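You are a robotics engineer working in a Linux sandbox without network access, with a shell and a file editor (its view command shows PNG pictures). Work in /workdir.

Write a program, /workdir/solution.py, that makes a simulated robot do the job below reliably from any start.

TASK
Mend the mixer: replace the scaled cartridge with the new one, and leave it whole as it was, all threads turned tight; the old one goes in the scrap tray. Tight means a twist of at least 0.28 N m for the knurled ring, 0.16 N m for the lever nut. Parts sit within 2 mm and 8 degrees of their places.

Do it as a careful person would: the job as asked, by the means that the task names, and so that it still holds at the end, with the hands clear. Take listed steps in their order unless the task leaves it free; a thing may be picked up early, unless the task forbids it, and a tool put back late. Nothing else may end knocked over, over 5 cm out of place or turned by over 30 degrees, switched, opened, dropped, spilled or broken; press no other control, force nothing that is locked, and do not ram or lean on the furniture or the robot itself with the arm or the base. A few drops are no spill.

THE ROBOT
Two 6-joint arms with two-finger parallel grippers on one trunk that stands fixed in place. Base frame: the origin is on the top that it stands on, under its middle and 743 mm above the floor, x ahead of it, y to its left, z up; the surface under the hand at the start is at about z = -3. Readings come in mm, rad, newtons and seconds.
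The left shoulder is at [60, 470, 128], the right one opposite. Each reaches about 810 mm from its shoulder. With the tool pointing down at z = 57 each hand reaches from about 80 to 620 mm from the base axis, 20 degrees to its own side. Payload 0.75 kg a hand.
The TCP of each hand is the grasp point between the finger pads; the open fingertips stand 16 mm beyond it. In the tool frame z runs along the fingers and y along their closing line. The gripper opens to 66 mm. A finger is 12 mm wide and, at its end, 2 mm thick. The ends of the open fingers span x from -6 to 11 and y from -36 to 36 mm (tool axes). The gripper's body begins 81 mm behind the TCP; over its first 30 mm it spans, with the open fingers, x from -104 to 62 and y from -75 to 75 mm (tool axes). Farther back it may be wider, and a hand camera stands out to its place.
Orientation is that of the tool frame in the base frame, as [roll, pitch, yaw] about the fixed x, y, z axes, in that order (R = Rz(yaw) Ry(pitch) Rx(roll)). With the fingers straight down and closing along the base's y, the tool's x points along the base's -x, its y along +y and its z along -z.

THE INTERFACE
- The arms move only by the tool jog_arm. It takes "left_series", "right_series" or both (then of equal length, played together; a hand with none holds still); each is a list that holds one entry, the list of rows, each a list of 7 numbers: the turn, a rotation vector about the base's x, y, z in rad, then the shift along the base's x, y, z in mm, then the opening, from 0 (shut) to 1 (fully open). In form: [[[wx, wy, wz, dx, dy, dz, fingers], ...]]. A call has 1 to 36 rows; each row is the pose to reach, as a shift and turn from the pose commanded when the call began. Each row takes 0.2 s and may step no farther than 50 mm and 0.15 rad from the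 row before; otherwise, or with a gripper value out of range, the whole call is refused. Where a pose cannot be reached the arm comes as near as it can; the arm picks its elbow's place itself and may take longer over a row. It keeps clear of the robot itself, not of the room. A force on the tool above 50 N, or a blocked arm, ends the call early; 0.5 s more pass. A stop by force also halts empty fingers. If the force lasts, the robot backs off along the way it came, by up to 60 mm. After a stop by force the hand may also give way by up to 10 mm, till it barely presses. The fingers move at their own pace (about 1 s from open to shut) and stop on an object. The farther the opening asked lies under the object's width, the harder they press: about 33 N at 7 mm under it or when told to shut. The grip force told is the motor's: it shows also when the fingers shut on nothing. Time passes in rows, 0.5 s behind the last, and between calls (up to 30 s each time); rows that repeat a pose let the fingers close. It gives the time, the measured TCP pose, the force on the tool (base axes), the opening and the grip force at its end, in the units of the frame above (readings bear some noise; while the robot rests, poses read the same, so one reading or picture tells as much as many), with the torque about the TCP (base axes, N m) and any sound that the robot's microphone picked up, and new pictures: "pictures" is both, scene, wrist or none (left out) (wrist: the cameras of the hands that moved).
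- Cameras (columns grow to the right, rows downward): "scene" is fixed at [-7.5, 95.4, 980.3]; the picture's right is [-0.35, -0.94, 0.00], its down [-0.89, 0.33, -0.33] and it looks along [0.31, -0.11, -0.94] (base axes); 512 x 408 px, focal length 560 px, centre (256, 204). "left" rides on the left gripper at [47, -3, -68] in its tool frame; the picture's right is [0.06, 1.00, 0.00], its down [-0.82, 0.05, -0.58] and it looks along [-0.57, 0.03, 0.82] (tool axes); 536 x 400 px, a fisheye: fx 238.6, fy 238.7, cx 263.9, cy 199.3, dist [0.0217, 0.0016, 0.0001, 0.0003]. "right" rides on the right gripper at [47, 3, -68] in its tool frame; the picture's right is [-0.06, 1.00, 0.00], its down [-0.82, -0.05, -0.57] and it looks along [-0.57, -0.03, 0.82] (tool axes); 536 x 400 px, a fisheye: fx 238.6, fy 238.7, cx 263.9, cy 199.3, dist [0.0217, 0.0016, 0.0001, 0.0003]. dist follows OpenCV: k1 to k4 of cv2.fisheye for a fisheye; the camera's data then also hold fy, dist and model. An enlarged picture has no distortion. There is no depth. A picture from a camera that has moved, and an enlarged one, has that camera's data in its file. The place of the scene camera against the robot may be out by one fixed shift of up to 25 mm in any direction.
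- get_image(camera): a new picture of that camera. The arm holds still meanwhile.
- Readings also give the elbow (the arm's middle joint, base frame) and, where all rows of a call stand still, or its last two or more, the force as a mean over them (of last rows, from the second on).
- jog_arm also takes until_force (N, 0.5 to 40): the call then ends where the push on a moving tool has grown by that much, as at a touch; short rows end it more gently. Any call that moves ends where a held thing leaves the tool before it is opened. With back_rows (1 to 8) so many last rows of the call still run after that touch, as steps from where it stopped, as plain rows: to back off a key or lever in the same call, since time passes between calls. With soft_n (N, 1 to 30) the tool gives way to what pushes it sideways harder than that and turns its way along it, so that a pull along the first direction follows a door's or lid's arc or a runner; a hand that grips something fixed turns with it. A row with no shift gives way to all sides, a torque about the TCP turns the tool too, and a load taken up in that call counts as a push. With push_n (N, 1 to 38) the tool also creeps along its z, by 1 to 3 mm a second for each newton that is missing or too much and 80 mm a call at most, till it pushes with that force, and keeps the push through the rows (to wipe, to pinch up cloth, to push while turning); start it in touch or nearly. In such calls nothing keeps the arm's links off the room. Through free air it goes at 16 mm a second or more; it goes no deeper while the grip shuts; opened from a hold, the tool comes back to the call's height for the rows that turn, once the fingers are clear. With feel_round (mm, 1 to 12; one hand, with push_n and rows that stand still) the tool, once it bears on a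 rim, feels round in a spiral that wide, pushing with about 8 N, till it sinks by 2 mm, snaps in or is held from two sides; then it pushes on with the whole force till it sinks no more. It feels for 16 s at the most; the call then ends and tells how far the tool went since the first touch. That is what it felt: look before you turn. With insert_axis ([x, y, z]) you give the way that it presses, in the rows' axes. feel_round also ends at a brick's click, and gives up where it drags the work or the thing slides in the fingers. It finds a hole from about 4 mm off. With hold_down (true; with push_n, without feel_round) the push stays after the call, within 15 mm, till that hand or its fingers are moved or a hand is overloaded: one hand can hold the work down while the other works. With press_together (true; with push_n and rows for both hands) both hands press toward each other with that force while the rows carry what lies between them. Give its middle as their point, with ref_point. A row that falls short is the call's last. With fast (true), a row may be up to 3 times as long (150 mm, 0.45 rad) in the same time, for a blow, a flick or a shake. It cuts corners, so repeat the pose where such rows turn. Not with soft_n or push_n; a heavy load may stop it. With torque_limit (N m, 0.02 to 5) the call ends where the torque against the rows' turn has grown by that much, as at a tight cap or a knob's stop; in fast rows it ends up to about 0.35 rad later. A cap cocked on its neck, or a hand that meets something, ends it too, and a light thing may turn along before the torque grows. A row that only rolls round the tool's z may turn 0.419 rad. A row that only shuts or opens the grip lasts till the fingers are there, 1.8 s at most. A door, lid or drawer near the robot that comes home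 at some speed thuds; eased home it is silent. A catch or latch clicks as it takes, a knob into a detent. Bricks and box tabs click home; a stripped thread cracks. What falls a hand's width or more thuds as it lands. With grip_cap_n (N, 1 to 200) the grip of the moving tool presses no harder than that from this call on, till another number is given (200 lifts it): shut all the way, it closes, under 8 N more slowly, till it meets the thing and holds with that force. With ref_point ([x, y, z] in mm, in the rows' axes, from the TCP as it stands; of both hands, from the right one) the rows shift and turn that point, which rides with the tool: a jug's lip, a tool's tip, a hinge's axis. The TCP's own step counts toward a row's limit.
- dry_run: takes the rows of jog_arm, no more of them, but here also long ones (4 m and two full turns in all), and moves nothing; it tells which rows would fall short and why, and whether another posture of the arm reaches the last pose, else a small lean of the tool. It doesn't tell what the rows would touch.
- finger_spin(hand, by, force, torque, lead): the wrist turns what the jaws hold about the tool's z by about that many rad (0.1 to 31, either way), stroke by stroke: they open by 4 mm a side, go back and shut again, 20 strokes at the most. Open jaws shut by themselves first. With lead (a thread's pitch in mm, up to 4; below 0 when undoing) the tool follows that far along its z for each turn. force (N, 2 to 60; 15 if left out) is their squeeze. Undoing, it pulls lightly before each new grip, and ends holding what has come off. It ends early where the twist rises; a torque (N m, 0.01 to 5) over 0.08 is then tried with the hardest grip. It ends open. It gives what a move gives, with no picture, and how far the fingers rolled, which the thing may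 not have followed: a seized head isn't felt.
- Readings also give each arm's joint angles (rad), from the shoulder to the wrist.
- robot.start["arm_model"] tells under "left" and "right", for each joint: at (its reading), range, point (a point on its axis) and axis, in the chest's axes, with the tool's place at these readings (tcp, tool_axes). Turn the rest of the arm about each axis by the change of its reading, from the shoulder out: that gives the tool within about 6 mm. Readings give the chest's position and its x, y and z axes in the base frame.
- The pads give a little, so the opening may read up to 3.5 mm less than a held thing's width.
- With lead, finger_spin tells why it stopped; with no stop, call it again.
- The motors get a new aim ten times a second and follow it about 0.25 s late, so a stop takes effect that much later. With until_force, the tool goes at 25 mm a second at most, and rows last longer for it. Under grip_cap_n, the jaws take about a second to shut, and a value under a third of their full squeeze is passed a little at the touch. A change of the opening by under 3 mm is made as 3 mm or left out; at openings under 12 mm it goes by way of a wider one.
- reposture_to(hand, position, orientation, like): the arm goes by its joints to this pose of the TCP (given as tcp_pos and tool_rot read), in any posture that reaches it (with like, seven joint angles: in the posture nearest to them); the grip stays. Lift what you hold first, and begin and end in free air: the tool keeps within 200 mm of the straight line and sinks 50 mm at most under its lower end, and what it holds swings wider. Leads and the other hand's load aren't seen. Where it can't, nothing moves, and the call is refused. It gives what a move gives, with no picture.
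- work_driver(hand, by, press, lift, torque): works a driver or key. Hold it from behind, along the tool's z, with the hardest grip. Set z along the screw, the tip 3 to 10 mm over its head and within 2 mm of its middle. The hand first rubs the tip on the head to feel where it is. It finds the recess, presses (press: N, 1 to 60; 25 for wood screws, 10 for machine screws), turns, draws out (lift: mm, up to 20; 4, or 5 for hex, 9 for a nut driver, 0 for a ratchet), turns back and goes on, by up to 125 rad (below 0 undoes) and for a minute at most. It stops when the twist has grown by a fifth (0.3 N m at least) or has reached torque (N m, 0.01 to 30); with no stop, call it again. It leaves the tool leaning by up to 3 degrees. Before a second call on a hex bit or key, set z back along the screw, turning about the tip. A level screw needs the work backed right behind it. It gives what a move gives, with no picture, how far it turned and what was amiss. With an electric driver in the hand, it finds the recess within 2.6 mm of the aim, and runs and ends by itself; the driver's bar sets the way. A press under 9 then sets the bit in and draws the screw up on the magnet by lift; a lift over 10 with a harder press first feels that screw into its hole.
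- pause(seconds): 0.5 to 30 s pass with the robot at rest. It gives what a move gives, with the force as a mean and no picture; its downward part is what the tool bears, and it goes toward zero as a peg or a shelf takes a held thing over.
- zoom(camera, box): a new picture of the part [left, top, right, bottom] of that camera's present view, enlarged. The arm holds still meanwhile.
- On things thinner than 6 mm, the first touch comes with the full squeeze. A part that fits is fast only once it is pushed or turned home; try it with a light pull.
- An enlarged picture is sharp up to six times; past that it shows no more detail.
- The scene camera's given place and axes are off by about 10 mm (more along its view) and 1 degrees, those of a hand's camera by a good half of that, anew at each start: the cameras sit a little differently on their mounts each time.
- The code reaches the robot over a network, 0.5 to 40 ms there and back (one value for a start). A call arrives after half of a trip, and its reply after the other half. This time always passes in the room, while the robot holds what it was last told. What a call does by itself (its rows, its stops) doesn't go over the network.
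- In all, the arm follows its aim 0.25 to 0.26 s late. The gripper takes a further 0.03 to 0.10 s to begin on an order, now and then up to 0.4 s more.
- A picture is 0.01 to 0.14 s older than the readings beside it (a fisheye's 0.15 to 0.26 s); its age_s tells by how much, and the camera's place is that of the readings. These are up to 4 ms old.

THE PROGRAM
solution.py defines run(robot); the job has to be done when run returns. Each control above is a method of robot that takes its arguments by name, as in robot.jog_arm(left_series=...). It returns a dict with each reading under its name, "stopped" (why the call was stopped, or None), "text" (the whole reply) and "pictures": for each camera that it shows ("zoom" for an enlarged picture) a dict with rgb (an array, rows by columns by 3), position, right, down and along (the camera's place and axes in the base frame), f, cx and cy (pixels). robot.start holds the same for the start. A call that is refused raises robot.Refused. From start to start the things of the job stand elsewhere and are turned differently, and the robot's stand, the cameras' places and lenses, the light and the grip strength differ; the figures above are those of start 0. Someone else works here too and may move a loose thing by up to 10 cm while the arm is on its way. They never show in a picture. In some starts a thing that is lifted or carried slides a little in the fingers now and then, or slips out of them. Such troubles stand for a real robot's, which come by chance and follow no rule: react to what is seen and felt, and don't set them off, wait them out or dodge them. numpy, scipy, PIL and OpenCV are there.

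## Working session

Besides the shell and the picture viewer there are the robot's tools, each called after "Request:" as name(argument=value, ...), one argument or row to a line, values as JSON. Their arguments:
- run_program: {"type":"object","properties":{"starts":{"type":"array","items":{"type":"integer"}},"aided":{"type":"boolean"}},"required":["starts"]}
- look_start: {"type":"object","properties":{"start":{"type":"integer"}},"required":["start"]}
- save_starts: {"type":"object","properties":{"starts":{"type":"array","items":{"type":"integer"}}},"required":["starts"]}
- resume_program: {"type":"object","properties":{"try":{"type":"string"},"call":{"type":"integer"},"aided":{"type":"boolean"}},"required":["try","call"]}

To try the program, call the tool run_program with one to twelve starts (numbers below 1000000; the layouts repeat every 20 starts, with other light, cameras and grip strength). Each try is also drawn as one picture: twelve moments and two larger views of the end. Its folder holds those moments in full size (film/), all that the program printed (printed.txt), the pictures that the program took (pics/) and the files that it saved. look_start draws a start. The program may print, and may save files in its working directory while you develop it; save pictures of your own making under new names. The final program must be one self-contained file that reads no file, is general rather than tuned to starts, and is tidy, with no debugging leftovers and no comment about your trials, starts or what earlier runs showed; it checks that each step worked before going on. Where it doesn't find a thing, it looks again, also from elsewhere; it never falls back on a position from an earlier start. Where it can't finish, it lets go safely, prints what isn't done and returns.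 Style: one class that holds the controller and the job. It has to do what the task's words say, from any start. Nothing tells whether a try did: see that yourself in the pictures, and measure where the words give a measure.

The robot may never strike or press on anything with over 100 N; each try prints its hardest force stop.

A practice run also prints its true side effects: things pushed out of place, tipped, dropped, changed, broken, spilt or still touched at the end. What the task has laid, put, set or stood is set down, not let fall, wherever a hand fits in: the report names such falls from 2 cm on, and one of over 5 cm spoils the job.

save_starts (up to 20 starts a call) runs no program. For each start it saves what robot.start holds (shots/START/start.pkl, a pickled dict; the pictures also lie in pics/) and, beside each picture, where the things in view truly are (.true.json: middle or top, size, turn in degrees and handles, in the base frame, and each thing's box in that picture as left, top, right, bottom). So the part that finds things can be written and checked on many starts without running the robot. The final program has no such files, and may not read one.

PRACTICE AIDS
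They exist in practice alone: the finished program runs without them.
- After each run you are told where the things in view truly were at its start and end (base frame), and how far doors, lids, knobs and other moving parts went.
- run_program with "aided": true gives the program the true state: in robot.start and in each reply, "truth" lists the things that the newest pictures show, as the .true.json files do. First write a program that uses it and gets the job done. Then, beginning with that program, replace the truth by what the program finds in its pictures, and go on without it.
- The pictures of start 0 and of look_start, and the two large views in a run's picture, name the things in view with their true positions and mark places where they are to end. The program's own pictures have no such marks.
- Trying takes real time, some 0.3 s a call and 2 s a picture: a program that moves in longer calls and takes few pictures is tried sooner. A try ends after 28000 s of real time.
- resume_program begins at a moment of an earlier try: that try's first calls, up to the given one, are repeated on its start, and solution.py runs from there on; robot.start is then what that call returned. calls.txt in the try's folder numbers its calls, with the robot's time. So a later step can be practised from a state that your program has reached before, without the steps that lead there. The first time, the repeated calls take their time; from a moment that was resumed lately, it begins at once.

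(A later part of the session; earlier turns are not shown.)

```bash
cd /workdir && ls && cat build.sh && wc -l src/*.py && cat src/d_job.py
```

```text
build.sh
dev
m.png
m1.png
m2.png
mont.py
pics
runs
shots
solution.py
src
start0
#!/bin/bash
cd /workdir; cat src/[a-z]_*.py > dev/mixer.py
  265 src/a_geom.py
  123 src/b_vis.py
  245 src/b_wparts.py
  264 src/c_ctl.py
  602 src/d_job.py
 1499 total
    # ------------------------------------------------------------ the table and what stands on it

    def lookouts(self, hand):
        """Poses from which a hand's camera sees all of the table that it reaches."""
        side = -1 if hand == "left" else 1
        return [pointing_down(self.shoulder(hand) + turn(Z * side * angle) @ X * reach + Z * 275, side * angle)
                for reach, angle in ((440, 1.25), (440, 0.65), (440, 0.05), (230, 1.05), (230, 0.2))]

    def survey(self):
        """Calibrate both arms, and find the mixer, the new cartridge, the tray and the bare table."""
        self.go_home("right")
        for hand in HANDS:
            self.calibrate_camera(hand)
        self.find_mixer()
        pics, spare = [], None
        for hand in HANDS:
            self.calibrate_arm(hand)
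            for m in self.lookouts(hand):
                self.move(hand, m)
                pics.append(self.wide(hand))
                if spare is None:
                    spare = self.scan(hand, NEW, pics[-1])
            self.go_home(hand)
        self.places = {name: self.seat(name) for name in PARTS if name != NEW}
        self.places[NEW], self.tray = spare, spot_tray(pics)
        if self.places[NEW] is None or self.tray is None:
            raise Unfinished("the new cartridge or the scrap tray was not found")
        self.bare = np.any([cv2.morphologyEx(is_bare(top_view(pic, TABLE)).astype(np.uint8), cv2.MORPH_OPEN, np.ones((4, 4)))
                            for pic in pics], 0)
        self.map_clutter()

    def map_clutter(self):
        """Whatever else hides the table is taken to rise steeply from its border."""
        known = self.bare | (level_distance(TABLE, 0) < 80)
        for m, half in ((self.mixer, PLATE), (self.mixer @ pose(at=-74 * X), [50, 13]), (self.tray, TRAY)):
            known |= (abs(apply(inverse(m), TABLE)[..., :2]) < np.add(half[:2], 25)).all(-1)
        for m in self.places.values():
            known |= level_distance(TABLE, m[:3, 3]) < 35
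        depth = cv2.distanceTransform((~known).astype(np.uint8), cv2.DIST_L2, 5)[::2, ::2] * CELL
        self.clutter = (TABLE[::2, ::2] + Z * np.minimum(1.6 * depth, 270)[..., None])[depth > CELL]

    def obstacles(self, but=None):
        return np.vstack([self.clutter, POST_HULL, apply(self.mixer, MIXER_HULL), apply(self.tray, rectangle(TRAY, TRAY[2]))]
                         + [apply(m, hull(PARTS[name])) for name, m in self.places.items() if name != but])

    def seat(self, name):
        return raised(self.mixer, PARTS[name]["seat"])

    def ground(self, hand, at):
        """The point of the table, the plate or the tray's floor that lies under this one."""
        height = self.floor[hand]
        for m, half, above in ((self.mixer, PLATE, PLATE[2]), (self.tray, TRAY, TRAY_FLOOR)):
            if m is not None and (abs(apply(inverse(m), at)[:2]) < half[:2]).all():
                height += above
        return np.r_[at[:2], height]

    def look_for(self, hand, name, around, span):
        """The pose of a part that stands within so many mm of a point, or None."""
        around = self.ground(hand, around)
        box = [around + shift + hull(PARTS[name]) @ turn(Z * k * np.pi / 2) for shift in grid(span, span) for k in range(4)]
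        return find_standing(self.close_up(hand, np.vstack(box)), name, around, span)

    def scan(self, hand, name, pic):
        """Look closely at whatever in a wide picture may be this part; gives its pose, or None."""
        done = [m[:3, 3] for other, m in self.places.items() if other != name] + [self.mixer[:3, 3]]
        for m in candidates(pic, name, pic["tool"][:3, 3] * [1, 1, 0] + Z * self.floor[hand], 180):
            if level_distance(done, m[:3, 3]).min() > 20:
                done.append(m[:3, 3])
                if (found := self.look_for(hand, name, m[:3, 3], 30)) is not None:
                    return found

    # ------------------------------------------------------------ getting about

    def carried(self, hand):
        """The outline of the held part's foot, in the tool's axes."""
        if hand in self.held:
            name, m = self.held[hand]
            return apply(m, hull(PARTS[name]) * [1, 1, 0])

    def go_home(self, hand):
        home = pointing_down(self.shoulder(hand) + HOME)
        if self.clutter is None:
            self.move(hand, home)
        else:
            self.travel(hand, home)

    def travel(self, hand, goal):
        """Go up, across and down to a pose, over all that stands on the table."""
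        start, obstacles = self.tool(hand), self.obstacles()
        ends = [np.r_[m[:3, 3] * [1, 1, 0], self.unwound(hand, m)] for m in (start, goal)]
        height = max(start[2, 3], goal[2, 3])
        for *at, yaw in np.linspace(*ends, 16):
            needed = overlap(obstacles[obstacles[:, 2] < 280], pointing_down(at, yaw), self.gap(hand), 16, self.carried(hand))
            height = max(height, min(needed, 250))
        for m, speed in ((start, 20), (goal, 28)):
            over = raised(m, min(height, self.ceiling(hand, m[:3, 3])) - m[2, 3])
            if abs(difference(over, self.tool(hand)) / [4, 4, 4, 0.04, 0.04, 0.04]).max() > 1:
                self.move(hand, over, speed)
                self.check_held(hand)
        if self.tool(hand)[2, 3] > goal[2, 3] + 4:
            self.move(hand, goal, 20)
            self.check_held(hand)

    def descend(self, hand, goal, within=0.6):
        """From straight above, go down to a pose in free air."""
        if self.tool(hand)[2, 3] > goal[2, 3] + 4:
            self.settle(hand, raised(goal, self.tool(hand)[2, 3] - goal[2, 3]), 1.2, 4)
            self.move(hand, goal, 8)
        self.settle(hand, goal, within, 1.2)

    def press(self, hand, goal, force=6.0, wiggle=0.0):
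        """Creep down to a pose, or till the tool stands still under this force; gives how far it is short."""
        load, stalls = 0.0, 0
        for k in range(60):
            before = self.tool(hand)[2, 3] - goal[2, 3]
            if before < 0 or stalls > 1:
                break
            self.move(hand, raised(goal, before - 2.5) @ upright((0, 0, 0), wiggle * (-1) ** k), load=load)
            progress = before + goal[2, 3] - self.tool(hand)[2, 3]
            stalls = stalls + 1 if load >= force and progress < 0.4 else 0
            load = np.clip(load + (2.5 - progress) * (1.3 + force / 40), 0, force)
        return self.tool(hand)[2, 3] - goal[2, 3]

    def relax(self, hand):
        self.move(hand, self.tool(hand), load=0)

    def rise(self, hand, height):
        self.move(hand, raised(self.tool(hand), height), 10, load=0)

    # ------------------------------------------------------------ holding and carrying

    def grasp_pose(self, name, m, yaw, lean=0.0):
        """The tool's pose for gripping a part that stands at m."""
        tips = pointing_down(m[:3, 3] + Z * PARTS[name]["grip"], yaw)
        return tips @ pose(turn(Y * lean), -5 * Z) @ pose(at=(5 - TIP) * Z)

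    def grip(self, hand, name, m):
        """Shut the fingers on a part at pose m; tells whether they hold it."""
        self.fingers(hand, 0)
        if abs(self.gap(hand) - PARTS[name]["width"]) > 3:
            self.fingers(hand, PARTS[name]["width"] + SPARE_GAP)
            return False
        held = inverse(self.tool(hand)) @ m
        held[1, 3] = 0
        self.held[hand] = name, held
        self.places.pop(name, None)
        return True

    def release(self, hand):
        """Let go of the held part where it rests."""
        name, held = self.held.pop(hand)
        self.relax(hand)
        m = self.tool(hand) @ held
        self.places[name] = upright(m[:3, 3], heading(m))
        self.fingers(hand, PARTS[name]["width"] + SPARE_GAP)

    def check_held(self, hand):
        if hand in self.held and self.gap(hand) < PARTS[self.held[hand][0]]["width"] - 8:
            name, held = self.held.pop(hand)
            self.places[name] = upright((self.tool(hand) @ held)[:3, 3])
            raise Dropped(f"the {name} slipped out of the fingers")

    def look_at_held(self, hand):
        """See whether the part has slid in the fingers; tells whether it still sits well enough to be fitted."""
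        self.check_held(hand)
        name, held = self.held[hand]
        shape = PARTS[name]
        box = np.vstack([circle(radius + 12, height, 8)[0] for radius, *heights in shape["solids"] for height in heights])
        seen, score = find_held(self.close_up(hand, apply(self.tool(hand) @ held, np.vstack([box, hull(shape) * 1.15]))), name, held)
        middle = Z * shape["rims"][1][1]
        sight, slide = unit(apply(held, middle) - self.mount[hand][:3, 3]), apply(seen, middle) - apply(held, middle)
        change = np.array([slide @ sight, slide @ np.cross(Y, sight), seen[0, 2] - held[0, 2]])
        if score > 0.45 and (abs(change) > [4, 1.6, 0.055]).any():
            self.held[hand], held = (name, seen), seen
        return abs(held[0, 2]) < 0.09 and abs(held[0, 3]) < 3.5 and abs(held[2, 3] - TIP - shape["grip"]) < 4

    def best_grasp(self, hand, name, m):
        """The pose for gripping a part on the table that leaves the hand the most room."""
        middle, obstacles = self.outward(hand, m[:3, 3]), self.obstacles(but=name)
        turns = sorted(np.arange(-2.5, 2.6, 0.25), key=abs)
        if name == "lever":
            turns = [t for t in wrap(heading(m) - middle + np.array([np.pi, 0])) if abs(t) < 2.8]
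        for margin, lean in ((20, 0), (12, 0), (7, 0), (7, 0.3), (7, -0.3), (3, 0), (3, 0.3), (3, -0.3), (0, 0)):
            for t in turns:
                grasp = self.grasp_pose(name, m, middle + t, lean)
                if overlap(obstacles, grasp, PARTS[name]["width"] + SPARE_GAP, margin) < 0:
                    return middle + t, lean
        raise Unfinished(f"there is no room to grip the {name}")

    def search(self, hand, name):
        """Find a part that is not where it was left: round that place first, then all over the table."""
        self.fingers(hand, OPENING)
        at = self.places[name][:3, 3]
        yaw = self.outward(hand, at)
        near = self.shoulder(hand) + turn(Z * yaw) @ X * np.clip(self.reach(hand, at), 200, 470)
        near = pointing_down([max(near[0], 170), near[1], 260], yaw)
        other = HANDS[hand == "left"]
        for eye, poses in ((hand, [near] + self.lookouts(hand)), (other, self.lookouts(other))):
            for m in poses:
                self.travel(eye, m)
                if (found := self.scan(eye, name, self.wide(eye))) is not None:
                    self.places[name] = found
                    if eye == other:
                        self.go_home(other)
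                    return
            self.go_home(eye)
        raise Unfinished(f"the {name} was not found")

    def pick(self, hand, name):
        """Take a part up from the table; tells whether that worked. If it has been moved, it is searched for."""
        shape, m = PARTS[name], self.places[name]
        m = upright(self.ground(hand, m[:3, 3]), heading(m))
        yaw, lean = self.best_grasp(hand, name, m)
        above = clearance(name)
        self.fingers(hand, shape["width"] + SPARE_GAP)
        self.travel(hand, raised(self.grasp_pose(name, m, yaw, lean), above))
        for limit in (12, 4):
            seen = self.look_for(hand, name, m[:3, 3], 15)
            if seen is None or level_distance(seen[:3, 3], m[:3, 3]) > limit or (
                    name == "lever" and abs(wrap(heading(seen) - heading(m))) > 0.15):
                self.rise(hand, above if limit == 4 else 0)
                if seen is None:
                    self.search(hand, name)
                else:
                    self.places[name] = seen
                return False
            self.places[name] = m = seen
            self.descend(hand, self.grasp_pose(name, m, yaw, lean))
        if not self.grip(hand, name, m):
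            self.rise(hand, above)
            return False
        obstacles = self.obstacles()
        nearest = min(obstacles[obstacles[:, 2] > 40], key=lambda p: level_distance(p, m[:3, 3]))
        aside = max(shape["solids"][0][0] + 12 - level_distance(nearest, m[:3, 3]), 0)
        self.rise(hand, 12)
        self.move(hand, pose(at=unit((m[:3, 3] - nearest) * [1, 1, 0]) * aside) @ self.tool(hand))
        return True

    def spots(self, hand, purpose):
        """Points at which a part may be set down, the best first."""
        cells = TABLE[::3, ::3].reshape(-1, 3)
        reach = self.reach(hand, cells)
        if purpose == "tray":
            fit = (abs(apply(inverse(self.tray), cells)[:, :2]) < TRAY[:2] - 32).all(1) & (reach < FAR)
            cost = level_distance(cells, self.tray[:3, 3]) + 2 * np.maximum(reach - 480, 0)
        else:
            space = cv2.distanceTransform(self.bare.astype(np.uint8), cv2.DIST_L2, 5)[::3, ::3].ravel() * CELL
            if purpose == "between":
                cost = reach = np.maximum(*(self.reach(h, cells) for h in HANDS))
            else:
                cost = level_distance(cells, self.mixer[:3, 3]) + np.maximum(abs(reach - 340) - 70, 0)
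            fit = (space > 28) & (reach > 210) & (reach < FAR)
        return [self.ground(hand, at) for at in cells[fit][np.argsort(cost[fit])]]

    def plan_spot(self, hand, purpose):
        """The tool's pose for setting the held part down: in the tray, between the arms or aside. Or None."""
        (name, held), obstacles, spots = self.held[hand], self.obstacles(), self.spots(hand, purpose)
        shape, own = PARTS[name], heading(pose(DOWN) @ held)
        for margin in (28, 18, 9) if purpose == "aside" else (18, 9):
            for at in spots:
                if level_distance(obstacles, at).min() < shape["solids"][0][0] + margin + 15 * (purpose == "aside"):
                    continue
                for t in (0, 0.5, -0.5, 1, -1, 1.5, -1.5, 2, -2):
                    m = upright(at, self.outward(hand, at) + t + own) @ inverse(held)
                    if overlap(obstacles, m, shape["width"] + SPARE_GAP, margin, self.carried(hand)) < 0:
                        return m

    def spot_is_as_known(self, hand, purpose, at):
        """Look whether the tray is still there, or the table still bare; what has changed is noted."""
        pic = self.wide(hand)
        if purpose == "tray":
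            known, seen = self.tray, spot_tray([pic])
            self.tray = known if seen is None else seen
            return level_distance(self.tray[:3, 3], known[:3, 3]) < 9 and abs(wrap(heading(self.tray) - heading(known), np.pi)) < 0.15
        colours = top_view(pic, TABLE)
        taken = (level_distance(TABLE, at) < 32) & ~np.isnan(colours[..., 0]) & ~is_bare(colours)
< truncated lines 298-312 >
...elf.spot_is_as_known(hand, purpose, place[:3, 3]):
                continue
            self.move(hand, raised(m, 30), 16)
            self.look_at_held(hand)
            m = place @ inverse(self.held[hand][1])
            self.move(hand, raised(m, 9), 8)
            self.check_held(hand)
            short = self.press(hand, raised(m, -12), force=3)
            self.floor[hand] += 0.5 * np.clip(short - 12, -3, 3)
            self.release(hand)
            self.rise(hand, clearance(name))
            if purpose != "tray" and self.look_for(hand, name, self.places[name][:3, 3], 15) is None:
                self.search(hand, name)
            return purpose
        raise Unfinished(f"there is no free spot for the {name}")

    def fetch(self, name):
        """Get a part from the table into the left hand; the right hand brings it nearer if need be."""
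        for _ in range(8):
            at = self.places[name][:3, 3]
            if self.reach("left", at) < FAR + 10:
                self.go_home("right")
                if self.pick("left", name):
                    return
            else:
                self.go_home("left")
                if self.pick("right", name):
                    self.set_down("right", "between")
        raise Unfinished(f"the {name} could not be picked up")

    # ------------------------------------------------------------ work on the mixer

    def on_axis(self, height, yaw=None):
        """The left tool's pose with its fingertips on the mixer's axis, at this height above the table."""
        return pointing_down(self.mixer[:3, 3] + Z * (height + TIP), heading(self.mixer) if yaw is None else yaw)

    def tip_height(self):
        return self.tool("left")[2, 3] - TIP - self.mixer[2, 3]

    def feel_foot(self, name, force=3.0):
        """The height of the foot of the mixer's topmost part, felt by resting the fingertips on it."""
        gap, ledge = PARTS[name]["ledge"]
        top = PARTS[name]["seat"] + ledge
        if level_distance(self.tool("left")[:3, 3], self.mixer[:3, 3]) > 6:
            self.travel("left", self.on_axis(180))
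        start = max(self.places[name][2, 3] - self.mixer[2, 3] + ledge, top) + 8
        self.move("left", self.on_axis(max(self.tip_height(), start + 6), heading(self.tool("left"))), 10, load=0)
        self.move("left", self.on_axis(self.tip_height()))
        self.fingers("left", gap)
        self.descend("left", self.on_axis(start), 1.0)
        self.press("left", self.on_axis(top - 8), force)
        self.relax("left")
        foot = self.tip_height() - ledge
        self.rise("left", 8)
        return foot

    def grip_on_mixer(self, name, foot, yaw=None):
        """Grip the mixer's topmost part, whose foot is at this height."""
        goal = self.on_axis(max(foot + PARTS[name]["grip"], 111), yaw)
        self.fingers("left", PARTS[name]["width"] + SPARE_GAP)
        self.roll("left", self.unwound("left", goal) - self.unwound("left", self.tool("left")))
        self.descend("left", goal, 0.7)
        if not self.grip("left", name, raised(self.mixer, foot)):
            raise Unfinished(f"the {name} could not be gripped on the mixer")

    def unscrew(self, name, foot):
        """Undo a threaded part stroke by stroke, till a light pull lifts it."""
        lead = PARTS[name]["thread"][0] * STROKE / (2 * np.pi)
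        start = self.outward("left", self.mixer[:3, 3]) - STROKE / 2
        for stroke in range(12):
            self.grip_on_mixer(name, min(foot + stroke * lead, PARTS[name]["seat"] + 4), start)
            gripped = self.tip_height()
            self.rise("left", 1.5)
            self.roll("left", STROKE, lead)
            self.rise("left", 6)
            if self.tip_height() > gripped + 4.5 and self.gap("left") > PARTS[name]["width"] - 3:
                return
            self.release("left")
        raise Unfinished(f"the {name} does not come off its thread")

    def draw_out(self, name, foot):
        """Pull a cartridge out of its bore, twisting it where it sticks."""
        self.grip_on_mixer(name, foot)
        pull, twist, offset = 0.0, 0.0, self.tip_height() - foot
        for k in range(80):
            before = self.tip_height()
            if before - offset > 110:
                return
            self.move("left", self.on_axis(before + 3, heading(self.mixer) + twist), load=-pull)
            self.check_held("left")
            progress = self.tip_height() - before
            if pull >= 18 and progress < 1.5:
                twist = (-1) ** k * (0.3 if before - offset > CARTRIDGE["seat"] + 4 else 0.08)
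            pull = np.clip(pull + 1.5 * (3 - progress), 0, 18)
        raise Unfinished(f"the {name} is stuck")

    def take_off(self, name, foot):
        """Take the mixer's topmost part off, and hold it above the mixer."""
        if "thread" in PARTS[name]:
            self.unscrew(name, foot)
        elif PARTS[name] is CARTRIDGE:
            self.draw_out(name, foot)
        else:
            self.grip_on_mixer(name, foot, heading(self.mixer) + np.pi * (name == "lever"))
        clear = 122 if PARTS[name] is CARTRIDGE else 168
        self.move("left", self.on_axis(clear + PARTS[name]["grip"], heading(self.tool("left"))), 8, load=0)
        self.check_held("left")

    def lower_onto(self, name):
        """Lower the held part onto the mixer, feeling round if it catches; tells whether it went in."""
        shape, held = PARTS[name], self.held["left"][1]
        middle, own = self.outward("left", self.mixer[:3, 3]), heading(pose(DOWN) @ held)
        if "thread" in shape:
            yaw = middle + STROKE / 2 + own
        else:
            yaw = middle + own + wrap(heading(self.mixer) - own - middle, 2 * np.pi if name == "lever" else np.pi)
        mouth = {NEW: 108, "ring": 121, "dome": 121}.get(name, 157)

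        def tool_for(foot, shift=(0, 0), twist=0.0):
            return upright(self.mixer[:3, 3] + [*shift, foot], yaw + twist) @ inverse(self.held["left"][1])
        self.travel("left", tool_for(124 if name == NEW else 172))
        if not self.look_at_held("left"):
            return False
        caught = 100 if name == NEW else shape["seat"] + (6.5 if "thread" in shape else 2.5)
        for k in range(9):
            shift = (turn(Z * 2.4 * k) @ X * 0.9 * np.sqrt(k))[:2]
            twist = 0.05 * (0, 1, -1)[k % 3] * (name == "lever")
            if k == 0:
                self.descend("left", tool_for(mouth + 6), 0.5)
            else:
                self.rise("left", 4)
                self.settle("left", tool_for((self.tool("left") @ held)[2, 3] - self.mixer[2, 3], shift, twist), 0.5, 1.5)
            self.check_held("left")
            goal = tool_for(shape["seat"] - 6, shift, twist)
            foot = shape["seat"] - 6 + self.press("left", goal, 6)
            if name == NEW and foot < 107:
                foot = shape["seat"] - 6 + self.press("left", goal, 30)
            if foot < caught:
                return True
        self.rise("left", (124 if name == NEW else 172) - foot)
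        return False

    def twist(self):
        return self.now["left_torque"][2]

    def screw_on(self, name):
        """Turn the held part down its thread, stroke by stroke, and tighten it; tells whether it got tight."""
        pitch, turns, needed, aim, step = PARTS[name]["thread"]
        start, turned, running = self.outward("left", self.mixer[:3, 3]) + STROKE / 2, 0.0, []
        if abs(self.held["left"][1][0, 3]) > 1.5:
            self.release("left")
            self.grip_on_mixer(name, PARTS[name]["seat"] + 4, start)
        for _ in range(12):
            self.move("left", self.on_axis(self.tip_height() - 1.5, start), load=3)
            left = STROKE
            while left > 0:
                angle = min(0.4 if turned < 2 * np.pi * turns else step, left + 0.01)
                self.roll("left", -angle, -angle * pitch / (2 * np.pi))
                left, turned = left - angle, turned + angle
                running.append(self.twist())
                drag = min(np.median(running), 0.12)
                if self.twist() > drag + 0.14:
                    reached = self.tighten(drag + aim) - drag
                    if reached > 0.14:
                        self.release("left")
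                        return reached > needed + 0.03
            self.release("left")
            self.grip_on_mixer(name, PARTS[name]["seat"] + max(4 - turned * pitch / (2 * np.pi), 1), start)
        self.release("left")
        return False

    def tighten(self, twist):
        """Turn on in small steps till this twist is felt twice running or the pads slip; gives the twist reached."""
        felt = [self.twist()]
        for _ in range(16):
            self.roll("left", -0.03 if felt[-1] < twist else -0.005)
            felt.append(self.twist())
            if min(felt[-2:]) > twist or max(felt[-2:]) < 0.1 or level_distance(self.tool("left")[:3, 3], self.mixer[:3, 3]) > 3.5:
                break
        return max(np.minimum(felt[1:], felt[:-1]))

    def push_home(self):
        """Press the new cartridge down, and turn it to and fro if it rides on its key; gives its foot's height."""
        foot = self.feel_foot(NEW, 30)
        for wiggle in (0.1, 0.25, 0.5):
            if foot < self.tops[OLD] + 0.9:
                break
            self.grip_on_mixer(NEW, foot)
            self.press("left", self.on_axis(self.tip_height() - foot + self.tops[OLD] + 0.7), 28, wiggle)
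            self.release("left")
            foot = self.feel_foot(NEW, 30)
        return foot

    def recover(self, name):
        """Find a part that has slipped out of a hand; gives its foot's height if it sits on the mixer, else None."""
        at = self.places[name][:3, 3]
        hand = min(HANDS, key=lambda h: level_distance(self.tool(h)[:3, 3], at))
        self.fingers(hand, PARTS[name]["width"] + SPARE_GAP)
        if hand == "left" and level_distance(at, self.mixer[:3, 3]) < 12:
            self.rise(hand, max(172 - self.tip_height(), 0))
            foot = self.feel_foot(name)
            if foot > PARTS[name]["seat"] - 4.5:
                return foot
        self.search(hand, name)

    # ------------------------------------------------------------ the steps of the job

    def remove(self, name):
        """Take a part off the mixer and put it aside; the old cartridge stays in the hand."""
        foot = self.tops[name] = self.feel_foot(name)
        for _ in range(6):
            try:
                self.take_off(name, foot)
                if name != OLD:
                    self.set_down("left", "aside")
                return
            except Dropped:
                if (foot := self.recover(name)) is None:
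                    return
        raise Unfinished(f"the fingers keep slipping off the {name}")

    def scrap(self):
        """Take the old cartridge to the tray, by way of the table and the right hand if it is out of reach."""
        hand = "left"
        for _ in range(8):
            if hand not in self.held and self.reach(hand, self.places[OLD][:3, 3]) > FAR + 10:
                self.go_home(hand)
                hand = HANDS[hand == "left"]
            try:
                if hand in self.held or self.pick(hand, OLD):
                    in_tray = self.set_down(hand, "tray", "between") == "tray" and tray_is_filled(self.wide(hand), self.tray)
                    self.go_home(hand)
                    if in_tray:
                        return
                    hand = HANDS[hand == "left"]
            except Dropped:
                if (foot := self.recover(OLD)) is not None:
                    self.take_off(OLD, foot)
        raise Unfinished("the old cartridge could not be brought to the tray")

    def fit(self, name):
        """Put a part on the mixer, and feel that it sits as low as it should."""
        foot, highest = None, self.tops[OLD if name == NEW else name] + (0.7 if name == "dome" else 1.2)
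        for attempt in range(8):
            try:
                if foot is not None:
                    self.take_off(name, foot)
                else:
                    self.fetch(name)
                foot, tight = None, True
                if not self.lower_onto(name):
                    self.set_down("left", "aside")
                    continue
                if "thread" in PARTS[name]:
                    tight = self.screw_on(name)
                else:
                    self.release("left")
                if name == NEW:
                    foot = self.push_home()
                else:
                    foot = self.feel_foot(name, min(30 + 5 * attempt, 40) if name == "dome" else 3)
                if tight and foot < highest:
                    self.places[name] = self.seat(name)
                    return
            except Dropped:
                foot = self.recover(name)
        raise Unfinished(f"the {name} could not be fitted")

    def inspect(self):
        """See that the lever points along the spout."""
        self.fingers("left", OPENING)
        self.travel("left", self.on_axis(215))
        pic = self.close_up("left", apply(self.seat("lever"), hull(PARTS["lever"])), 16)
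        lever = refine_part(pic, PARTS["lever"], best_turn(pic, PARTS["lever"], self.seat("lever")), on_table)[0]
        if abs(wrap(heading(lever) - heading(self.mixer))) > np.radians(8):
            raise Unfinished("the lever sits askew")

    def steps(self):
        return ([("look over the table", self.survey)]
                + [(f"take off the {name}", partial(self.remove, name)) for name in ("nut", "lever", "dome", "ring", OLD)]
                + [("put the old cartridge in the tray", self.scrap)]
                + [(f"fit the {name}", partial(self.fit, name)) for name in (NEW, "ring", "dome", "lever", "nut")]
                + [("leave the lever in line with the spout", self.inspect)])

    def withdraw(self, hand):
        """Leave what the hand holds on the mixer or on the table, and take the hand out of the way."""
        if hand in self.held:
            at = self.tool(hand)[:3, 3]
            if level_distance(at, self.mixer[:3, 3]) < 8 and self.tip_height() < 160:
                self.release(hand)
            else:
                self.set_down(hand, "aside")
        self.go_home(hand)

    def run(self):
        steps = self.steps()
        try:
            while steps:
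                steps[0][1]()
                steps.pop(0)
            print("The mixer is whole again, with the new cartridge; the old one is in the scrap tray.")
        except (Unfinished, self.robot.Refused) as trouble:
            print(f"Stopped: {trouble}. Not done: {'; '.join(what for what, _ in steps)}.")
        for hand in sorted(HANDS, key=lambda hand: hand in self.held):
            try:
                self.withdraw(hand)
            except (Unfinished, self.robot.Refused) as trouble:
                print(f"The {hand} hand is not clear: {trouble}.")


def run(robot):
    MixerRepair(robot).run()
```

```bash
cd /workdir && cat src/c_ctl.py && cat dev/drive.py
```

```text
# ---------------------------------------------------------------- the job

class Unfinished(Exception):
    """The job cannot go on."""


class Dropped(Unfinished):
    """A part has left the fingers."""


class MixerRepair:
    """Controls both arms and carries out the repair."""

    def __init__(self, robot):
        self.robot = robot
        self.now = robot.start
        self.lens, self.arm, self.given_mount, self.mount = {}, {}, {}, {}
        self.offset, self.drift, self.aim, self.extra_sag, self.extra_play, self.opening = {}, {}, {}, {}, {}, {}
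        for hand in HANDS:
            model = robot.start["arm_model"][hand]
            self.arm[hand] = {
                "chest": np.array(robot.start["chest position"]),
                "at": np.array(model["at"])[JOINTS], "range": np.array(model["range"])[JOINTS],
                "axes": unit(np.array(model["axis"])[JOINTS]), "points": np.array(model["point"])[JOINTS],
                "tool": pose(orthonormal(model["tool_axes"]), model["tcp"])}
            self.lens[hand] = robot.start["pictures"][hand]
            self.given_mount[hand] = inverse(self.read_tool(hand)) @ given_pose(self.lens[hand])
            self.mount[hand] = self.given_mount[hand]
            self.offset[hand], self.drift[hand], self.opening[hand] = np.zeros(6), np.zeros(3), 1.0
            self.extra_sag[hand], self.extra_play[hand] = np.zeros(6), np.zeros(6)
            read = self.read_tool(hand)
            self.aim[hand] = pointing_down(read[:3, 3] + 4 * Z, np.round(heading(read), 1))
        self.mixer = self.tray = self.bare = self.clutter = None
        self.floor, self.places, self.tops, self.held = {}, {}, {}, {}

    # ------------------------------------------------------------ where the tool is

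    def read_tool(self, hand):
        return pose(Rotation.from_euler("xyz", self.now[hand + "_tool_rot"]).as_matrix(), self.now[hand + "_tcp_pos"])

    def joints(self, hand, read=None):
        """The motors' angles, taken from the read pose, which has more digits."""
        read = self.read_tool(hand) if read is None else read
        return joints_for(self.arm[hand], read, np.array(self.now[hand + "_joint angles"])[JOINTS])[0]

    def tool(self, hand, read=None):
        """The tool's true pose."""
        return pose(at=self.drift[hand]) @ forward(self.arm[hand], self.joints(hand, read) + self.offset[hand])[0]

    def shoulder(self, hand):
        """The point of the table that the arm swings about."""
        return self.arm[hand]["points"][0] * [1, 1, 0]

    def gap(self, hand):
        return self.now[hand + "_finger_gap"]

    def reach(self, hand, at):
        return level_distance(at, self.shoulder(hand))

    def ceiling(self, hand, at):
        """How high the tool can be at this place, pointing down."""
        return np.sqrt(max(598 ** 2 - self.reach(hand, at - self.drift[hand]) ** 2, 130 ** 2)) - 72

    def outward(self, hand, at):
        """The tool's heading at this place when the last joint is in the middle of its range."""
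        return bearing(at - self.shoulder(hand))

    def unwound(self, hand, m):
        middle = self.outward(hand, m[:3, 3])
        return middle + wrap(heading(m) - middle)

    # ------------------------------------------------------------ moving

    def dead_band(self, hand, q):
        """How far ahead of each joint its command rests, and by how much more it must lead to move it."""
        reach = abs(forward(self.arm[hand], q)[1][2])
        sag = np.array([0, 5.6 - 0.051 * reach[1], -0.03 * reach[2], 0, 0, 0])
        play = np.array([3, 0.03 * reach[1] - 1, 0.028 * reach[2], 2, 2, 4])
        return sag / 1000 + self.extra_sag[hand], np.maximum(play / 1000 + self.extra_play[hand], 0)

    def jog(self, hand, rows, **options):
        """Play rows of a turn and a shift, and keep track of the commanded pose."""
        rows = [[*map(float, row), self.opening[hand]] for row in rows]
        self.now = self.robot.jog_arm(**{hand + "_series": [rows]}, **options)
        aim = self.aim[hand]
        self.aim[hand] = pose(turn(rows[-1][:3]) @ aim[:3, :3], aim[:3, 3] + rows[-1][3:6])
        if self.now["stopped"]:
            q = self.joints(hand)
            self.aim[hand] = forward(self.arm[hand], q + self.dead_band(hand, q)[0])[0]

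    def follow(self, hand, path, load=None, **options):
        """Lead the joints through these angles, bearing down with so many newtons.

        With no load given the tool is in free air, and what is left over corrects the dead bands.
        """
        held, side, aims = self.joints(hand), np.zeros(6), []
        for q in path:
            moving = abs(q - held) > 0.001
            side, held = np.where(moving, np.sign(q - held), side), np.where(moving, q, held)
            sag, play = self.dead_band(hand, held)
            strain = -forward(self.arm[hand], held)[1][2] * (load or 0) * COMPLIANCE
            aims.append(forward(self.arm[hand], held + sag + side * play + strain)[0])
        first = difference(aims[0], self.aim[hand])
        count = int(max(np.linalg.norm(first[:3]) / 48, np.linalg.norm(first[3:]) / 0.145)) + 1
        aims[:0] = [pose(turn(-first[3:] * k / count) @ aims[0][:3, :3], aims[0][:3, 3] - first[:3] * k / count)
                    for k in range(count - 1, 0, -1)]
        for k in range(0, len(aims), 30):
            self.jog(hand, [np.roll(difference(m, self.aim[hand]), 3) for m in aims[k:k + 30]], **options)
            if self.now["stopped"]:
                return False
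        if load is None:
            left = np.clip(held - self.joints(hand), -0.012, 0.012)
            self.extra_sag[hand] = np.clip(self.extra_sag[hand] + 0.25 * left, -0.015, 0.015)
            self.extra_play[hand] = np.clip(self.extra_play[hand] + 0.08 * left * side, -0.005, 0.004)
        return True

    def move(self, hand, goal, speed=28.0, load=None, **options):
        """Go straight to a true pose, by so many mm a row at the most."""
        arm, start, q = self.arm[hand], self.tool(hand), self.joints(hand)
        roll = self.unwound(hand, goal) - self.unwound(hand, start)
        lean = rotvec(turn(-Z * roll) @ goal[:3, :3] @ start[:3, :3].T)
        shift = goal[:3, 3] - start[:3, 3]
        count = 3 + int(1.3 * max(np.linalg.norm(shift) / speed, (abs(roll) + np.linalg.norm(lean)) / 0.11))
        share, path = np.linspace(0, 1, count + 1)[1:], []
        for s in share - 0.25 * np.sin(2 * np.pi * share) / (2 * np.pi):
            at = start[:3, 3] + shift * s
            at[2] = min(at[2], self.ceiling(hand, at))
            between = pose(turn(Z * roll * s) @ turn(lean * s) @ start[:3, :3], at - self.drift[hand])
            q = joints_for(arm, between, q + self.offset[hand])[0] - self.offset[hand]
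            path.append(q)
        return self.follow(hand, path, load, **options)

    def settle(self, hand, goal, within=0.5, height=1.0, point=Z * TIP, tries=14):
        """Correct the tool till a point that rides with it is at its goal, with as few joints as will do."""
        limits = np.array([within, within, height, 0.012, 0.012, 0.014])

        def excess(miss):
            return max(np.linalg.norm(part) for part in np.split(miss / limits, [2, 3, 5]))
        for _ in range(tries):
            now, q = self.tool(hand), self.joints(hand)
            miss = np.r_[apply(goal, point) - apply(now, point), difference(goal, now)[3:]]
            if excess(miss) < 1:
                return True
            jac = forward(self.arm[hand], q + self.offset[hand])[1]
            jac[:3] += np.cross(jac[3:].T, now[:3, :3] @ point).T
            for used in ([3, 4, 5], [0, 3, 4, 5], [0, 2, 3, 4, 5], [0, 1, 2, 3, 4, 5]):
                step = np.zeros(6)
                step[used] = np.linalg.lstsq(jac[:, used] / limits[:, None], miss / limits, rcond=None)[0]
                if excess(miss - jac @ step) < 0.75:
                    break
            self.follow(hand, [q + step * s for s in (0.6, 0.9, 1)])
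        return False

    def roll(self, hand, angle, rise=0.0, **options):
        """Turn the last joint alone, anticlockwise as seen from above; gives how far it went."""
        before, count = self.joints(hand)[5], int(abs(angle) / 0.41) + 1
        row = np.r_[-self.aim[hand][:3, 2] * angle, Z * rise] / count
        self.jog(hand, [row * (k + 1) for k in range(count)], **options)
        return (self.joints(hand)[5] - before) * np.sign(self.arm[hand]["axes"][5, 2])

    def fingers(self, hand, gap, **options):
        self.opening[hand] = float(np.clip(gap / OPENING, 0, 1))
        self.jog(hand, [np.zeros(6)] * 2, **options)

    # ------------------------------------------------------------ looking

    def with_pose(self, hand, pic):
        """The picture with its camera's true pose, and the motors' angles when it was taken."""
        read = given_pose(pic) @ inverse(self.given_mount[hand])
        tool = self.tool(hand, read)
        return dict(pic, pose=tool @ self.mount[hand], tool=tool, gap=self.gap(hand), joints=self.joints(hand, read),
                    held=self.held.get(hand))

    def wide(self, hand):
        self.rest()
        return self.with_pose(hand, self.robot.get_image(camera=hand)["pictures"][hand])

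    def close_up(self, hand, points, margin=6):
        """An enlarged picture that holds these points."""
        self.rest()
        pixels = project(self.lens[hand], apply(inverse(self.tool(hand) @ self.mount[hand]), points))
        size = np.array(self.lens[hand]["rgb"].shape[1::-1])
        low = np.clip(pixels.min(0) - margin, 0, size - 20)
        high = np.clip(pixels.max(0) + margin, low + 20, size)
        box = [int(v) for v in (*low, *high)]
        return self.with_pose(hand, self.robot.zoom(camera=hand, box=box)["pictures"]["zoom"])

    def rest(self):
        self.now = self.robot.pause(seconds=0.5)

    # ------------------------------------------------------------ calibration

    def calibrate_camera(self, hand):
        """Find how the camera sits on the hand from the outline of the fingers."""
        shots = []
        for gap in (24, 54):
            self.fingers(hand, gap)
            shots.append((self.close_up(hand, apply(self.tool(hand), finger_outline(gap)[0]), 18), self.gap(hand)))
        self.fingers(hand, OPENING)
        mount, share = fit_mount(shots, self.given_mount[hand])
        if share > 0.5:
            self.mount[hand] = mount

    def plate_corners(self):
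        return apply(self.mixer, [[x * PLATE[0], y * PLATE[1], PLATE[2]] for x in (-1, 1) for y in (-1, 1)])

    def fit_arm(self, hand, views, mount):
        """Fit the joints' offsets and the camera's mount to views of the mixer, whose place the left arm settles."""
        marks = np.array([[0, 0, 0], [0, 0, DISC_HEIGHT], [0, 80, 0]])
        tips = apply(inverse(mount), [[0, -30, TIP], [0, 30, TIP]])
        trust = 1 if hand == "left" else 0.3

        def misses(x):
            camera, mixer = nudge(mount, x[6:12]), nudge(self.mixer, np.r_[0, 0, x[12:]])
            seen = [apply(forward(self.arm[hand], q + x[:6] / 100)[0] @ camera @ m, marks) - apply(mixer, marks)
                    for q, m in views]
            return np.r_[np.ravel(seen) * trust, np.ravel(apply(camera, tips) - apply(mount, tips)) * 3,
                         x[:3] / 1.5, x[3:6] / 8, x[6:9] / 0.6, x[12:] * [10, 0.05, 0.05, 0.3] * (hand == "right")]
        x = least_squares(misses, np.r_[self.offset[hand] * 100, np.zeros(10)], loss="soft_l1", f_scale=0.5).x
        self.offset[hand], self.mount[hand] = x[:6] / 100, nudge(mount, x[6:12])
        mixer = nudge(self.mixer, np.r_[0, 0, x[12:]])
        if hand == "left":
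            self.mixer = mixer
        self.drift[hand] = self.mixer[:3, 3] - mixer[:3, 3]

    def calibration_poses(self, hand):
        if hand == "left":
            return [self.mixer @ pointing_down(at, yaw) for *at, yaw in (
                (0, 0, 245, 0), (0, 0, 215, 0), (0, 0, 215, -1.6), (-10, 0, 215, -3.1), (-40, 20, 250, -2.6),
                (30, 60, 260, 0.5), (50, -20, 225, 0), (0, -45, 225, -0.5), (0, 0, 200, 0))]
        shoulder, poses = self.shoulder(hand), []
        ahead = min(bearing(self.mixer[:3, 3] - shoulder), 1.15)
        for reach, swing, height, yaw in ((450, 0, 290, 0), (480, 0, 220, 0.2), (470, -0.25, 270, -0.2),
                                          (380, 0, 230, 0), (500, 0.05, 240, -0.2)):
            at = shoulder + turn(Z * (ahead + swing)) @ X * reach + Z * height
            poses.append(pointing_down(at, bearing(self.mixer[:3, 3] - at) + yaw))
        return poses

    def calibrate_arm(self, hand):
        """Look at the mixer from several poses, to learn how the arm's readings err."""
        views, mount = [], self.mount[hand]
        for k in range(len(self.calibration_poses(hand))):
            self.move(hand, self.calibration_poses(hand)[k])
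            for span in (10, 30) if views else (30, 60):
                nut = apply(self.mixer, circle(14, DISC_HEIGHT)[0])
                pic = self.close_up(hand, np.vstack([self.plate_corners(), nut]), span)
                seen = fit_mixer(pic, inverse(pic["pose"]) @ self.mixer, span)
                if seen is not None:
                    views.append((pic["joints"], seen))
                    self.fit_arm(hand, views, mount)
                    break
        if len(views) < (4 if hand == "left" else 1):
            raise Unfinished(f"the {hand} hand could not make out the mixer")
        self.floor[hand] = self.mixer[2, 3] - 1

    def find_mixer(self):
        for x, y in ((200, 140), (300, 200), (200, 300), (150, 60)):
            self.move("left", pointing_down([x, y, 300]))
            self.mixer = spot_plate(self.wide("left"))
            if self.mixer is not None:
                return
        raise Unfinished("the mixer was not found")

"""Runs the job's steps with logging, pictures and checkpoints."""
from harness import *
import harness
def brief(v):
    if isinstance(v,np.ndarray): return f"{v[:3,3].round(1)}@{np.degrees(heading(v)):.0f}" if v.shape==(4,4) else str(v.round(1))
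    if isinstance(v,(tuple,list)): return '('+', '.join(brief(a) for a in v)+')'
    if isinstance(v,(float,np.floating)): return f'{v:.2f}'
    return str(v)
DEPTH=[0];PICS=[];TW=[]
def flush():
    if TW: log(' '*DEPTH[0]+'  rolls',' '.join(TW));TW.clear()
def traced(name,enter=False):
    f=getattr(MixerRepair,name)
    def g(self,*a,**k):
        flush()
        if enter: log(' '*DEPTH[0]+f'> {name}',*map(brief,a))
        DEPTH[0]+=1
        try: r=f(self,*a,**k)
        finally: DEPTH[0]-=1
        flush();h=a[0] if a and isinstance(a[0],str) and a[0] in HANDS else 'left';ex=''
        if name in('press','grip','release','tighten'): ex=rel(self,h)
        if name in('look_at_held','grip') and h in self.held: m=self.held[h][1];ex+=f' held {m[:3,3].round(1)} pitch {np.degrees(m[0,2]):.1f}'
        log(' '*DEPTH[0]+f'[{self.robot.n}] {name}',*map(brief,a),'->',brief(r),ex);return r
    return g
class Dev(MixerRepair):
    def with_pose(s,hand,pic):
        p=MixerRepair.with_pose(s,hand,pic);PICS.append(dict(n=s.robot.n,hand=hand,pic=p,mixer=s.mixer,truth=copy.deepcopy(s.robot.truth)));return p
    def roll(s,hand,angle,*a,**k):
        r=MixerRepair.roll(s,hand,angle,*a,**k)
        if hand in s.held: TW.append(('*' if abs(angle)>.3 else '')+f"{round(100*s.twist())}")
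        return r
    def move(s,hand,goal,speed=28.,load=None,**k):
        r=MixerRepair.move(s,hand,goal,speed,load,**k)
        if s.mixer is not None: print(s.robot.n,hand,load if load is None else round(load),rel(s,hand),file=MOVES,flush=True)
        return r
MOVES=open('moves.txt','w')
for n in 'look_for press grip release look_at_held best_grasp plan_spot spot_is_as_known feel_foot tighten'.split(): setattr(Dev,n,traced(n))
for n in 'search pick set_down unscrew draw_out lower_onto screw_on push_home recover'.split(): setattr(Dev,n,traced(n,True))
_fh=mixer.find_held
def fh(pic,name,held):
    m,sc=_fh(pic,name,held);log(' '*DEPTH[0]+f' seen {m[:3,3].round(1)} pitch {np.degrees(m[0,2]):.1f} dyaw {np.degrees(difference(m,held)[5]):.1f} score {sc:.2f}');return m,sc
mixer.find_held=fh
_rp=mixer.refine_part
def rp(pic,shape,m,slack):
    m,sc=_rp(pic,shape,m,slack)
    if slack is mixer.on_table: log(' '*DEPTH[0]+f' cand {brief(m)} {sc:.2f}')
    return m,sc
mixer.refine_part=rp
def drive(robot,cp=None,last=99,cls=Dev):
    t0=time.time()
    job=restore(robot,cp,cls) if cp else cls(Spy(robot))
    try:
        for k,(what,step) in enumerate(job.steps()):
            if k<job.__dict__.get('done',0) or k>last: continue
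            log('#',k,what);step();job.done=k+1;checkpoint(job,str(k))
            if k==0:
                log('mixer',brief(job.mixer),'new',brief(job.places[NEW]),'tray',brief(job.tray),'offs',*[np.degrees(job.offset[h]).round(1) for h in HANDS],job.drift['right'].round(1))
        job.withdraw('left');job.withdraw('right')
        print('done in',round(time.time()-t0))
    except Exception as e:
        log(traceback.format_exc());print('FAILED',what,repr(e))
    finally:
        flush();pickle.dump(PICS,open('pics.pkl','wb'));pickle.dump(job.robot.hist,open('hist.pkl','wb'));log('real',round(time.time()-t0))
    return job
def profile(job,name,foot,top=0.55,seq=((1,16),(-1,40),(1,16))):
    job.grip_on_mixer(name,foot,job.outward('left',job.mixer[:3,3]))
    for sign,n in seq:
        out=[]
        for k in range(n):
            MixerRepair.roll(job,'left',sign*0.04);out.append(f"{np.degrees(heading(job.tool('left'))):.0f}:{round(100*job.twist())}")
            if job.twist()>top: break
        print(name,sign,' '.join(out))
```

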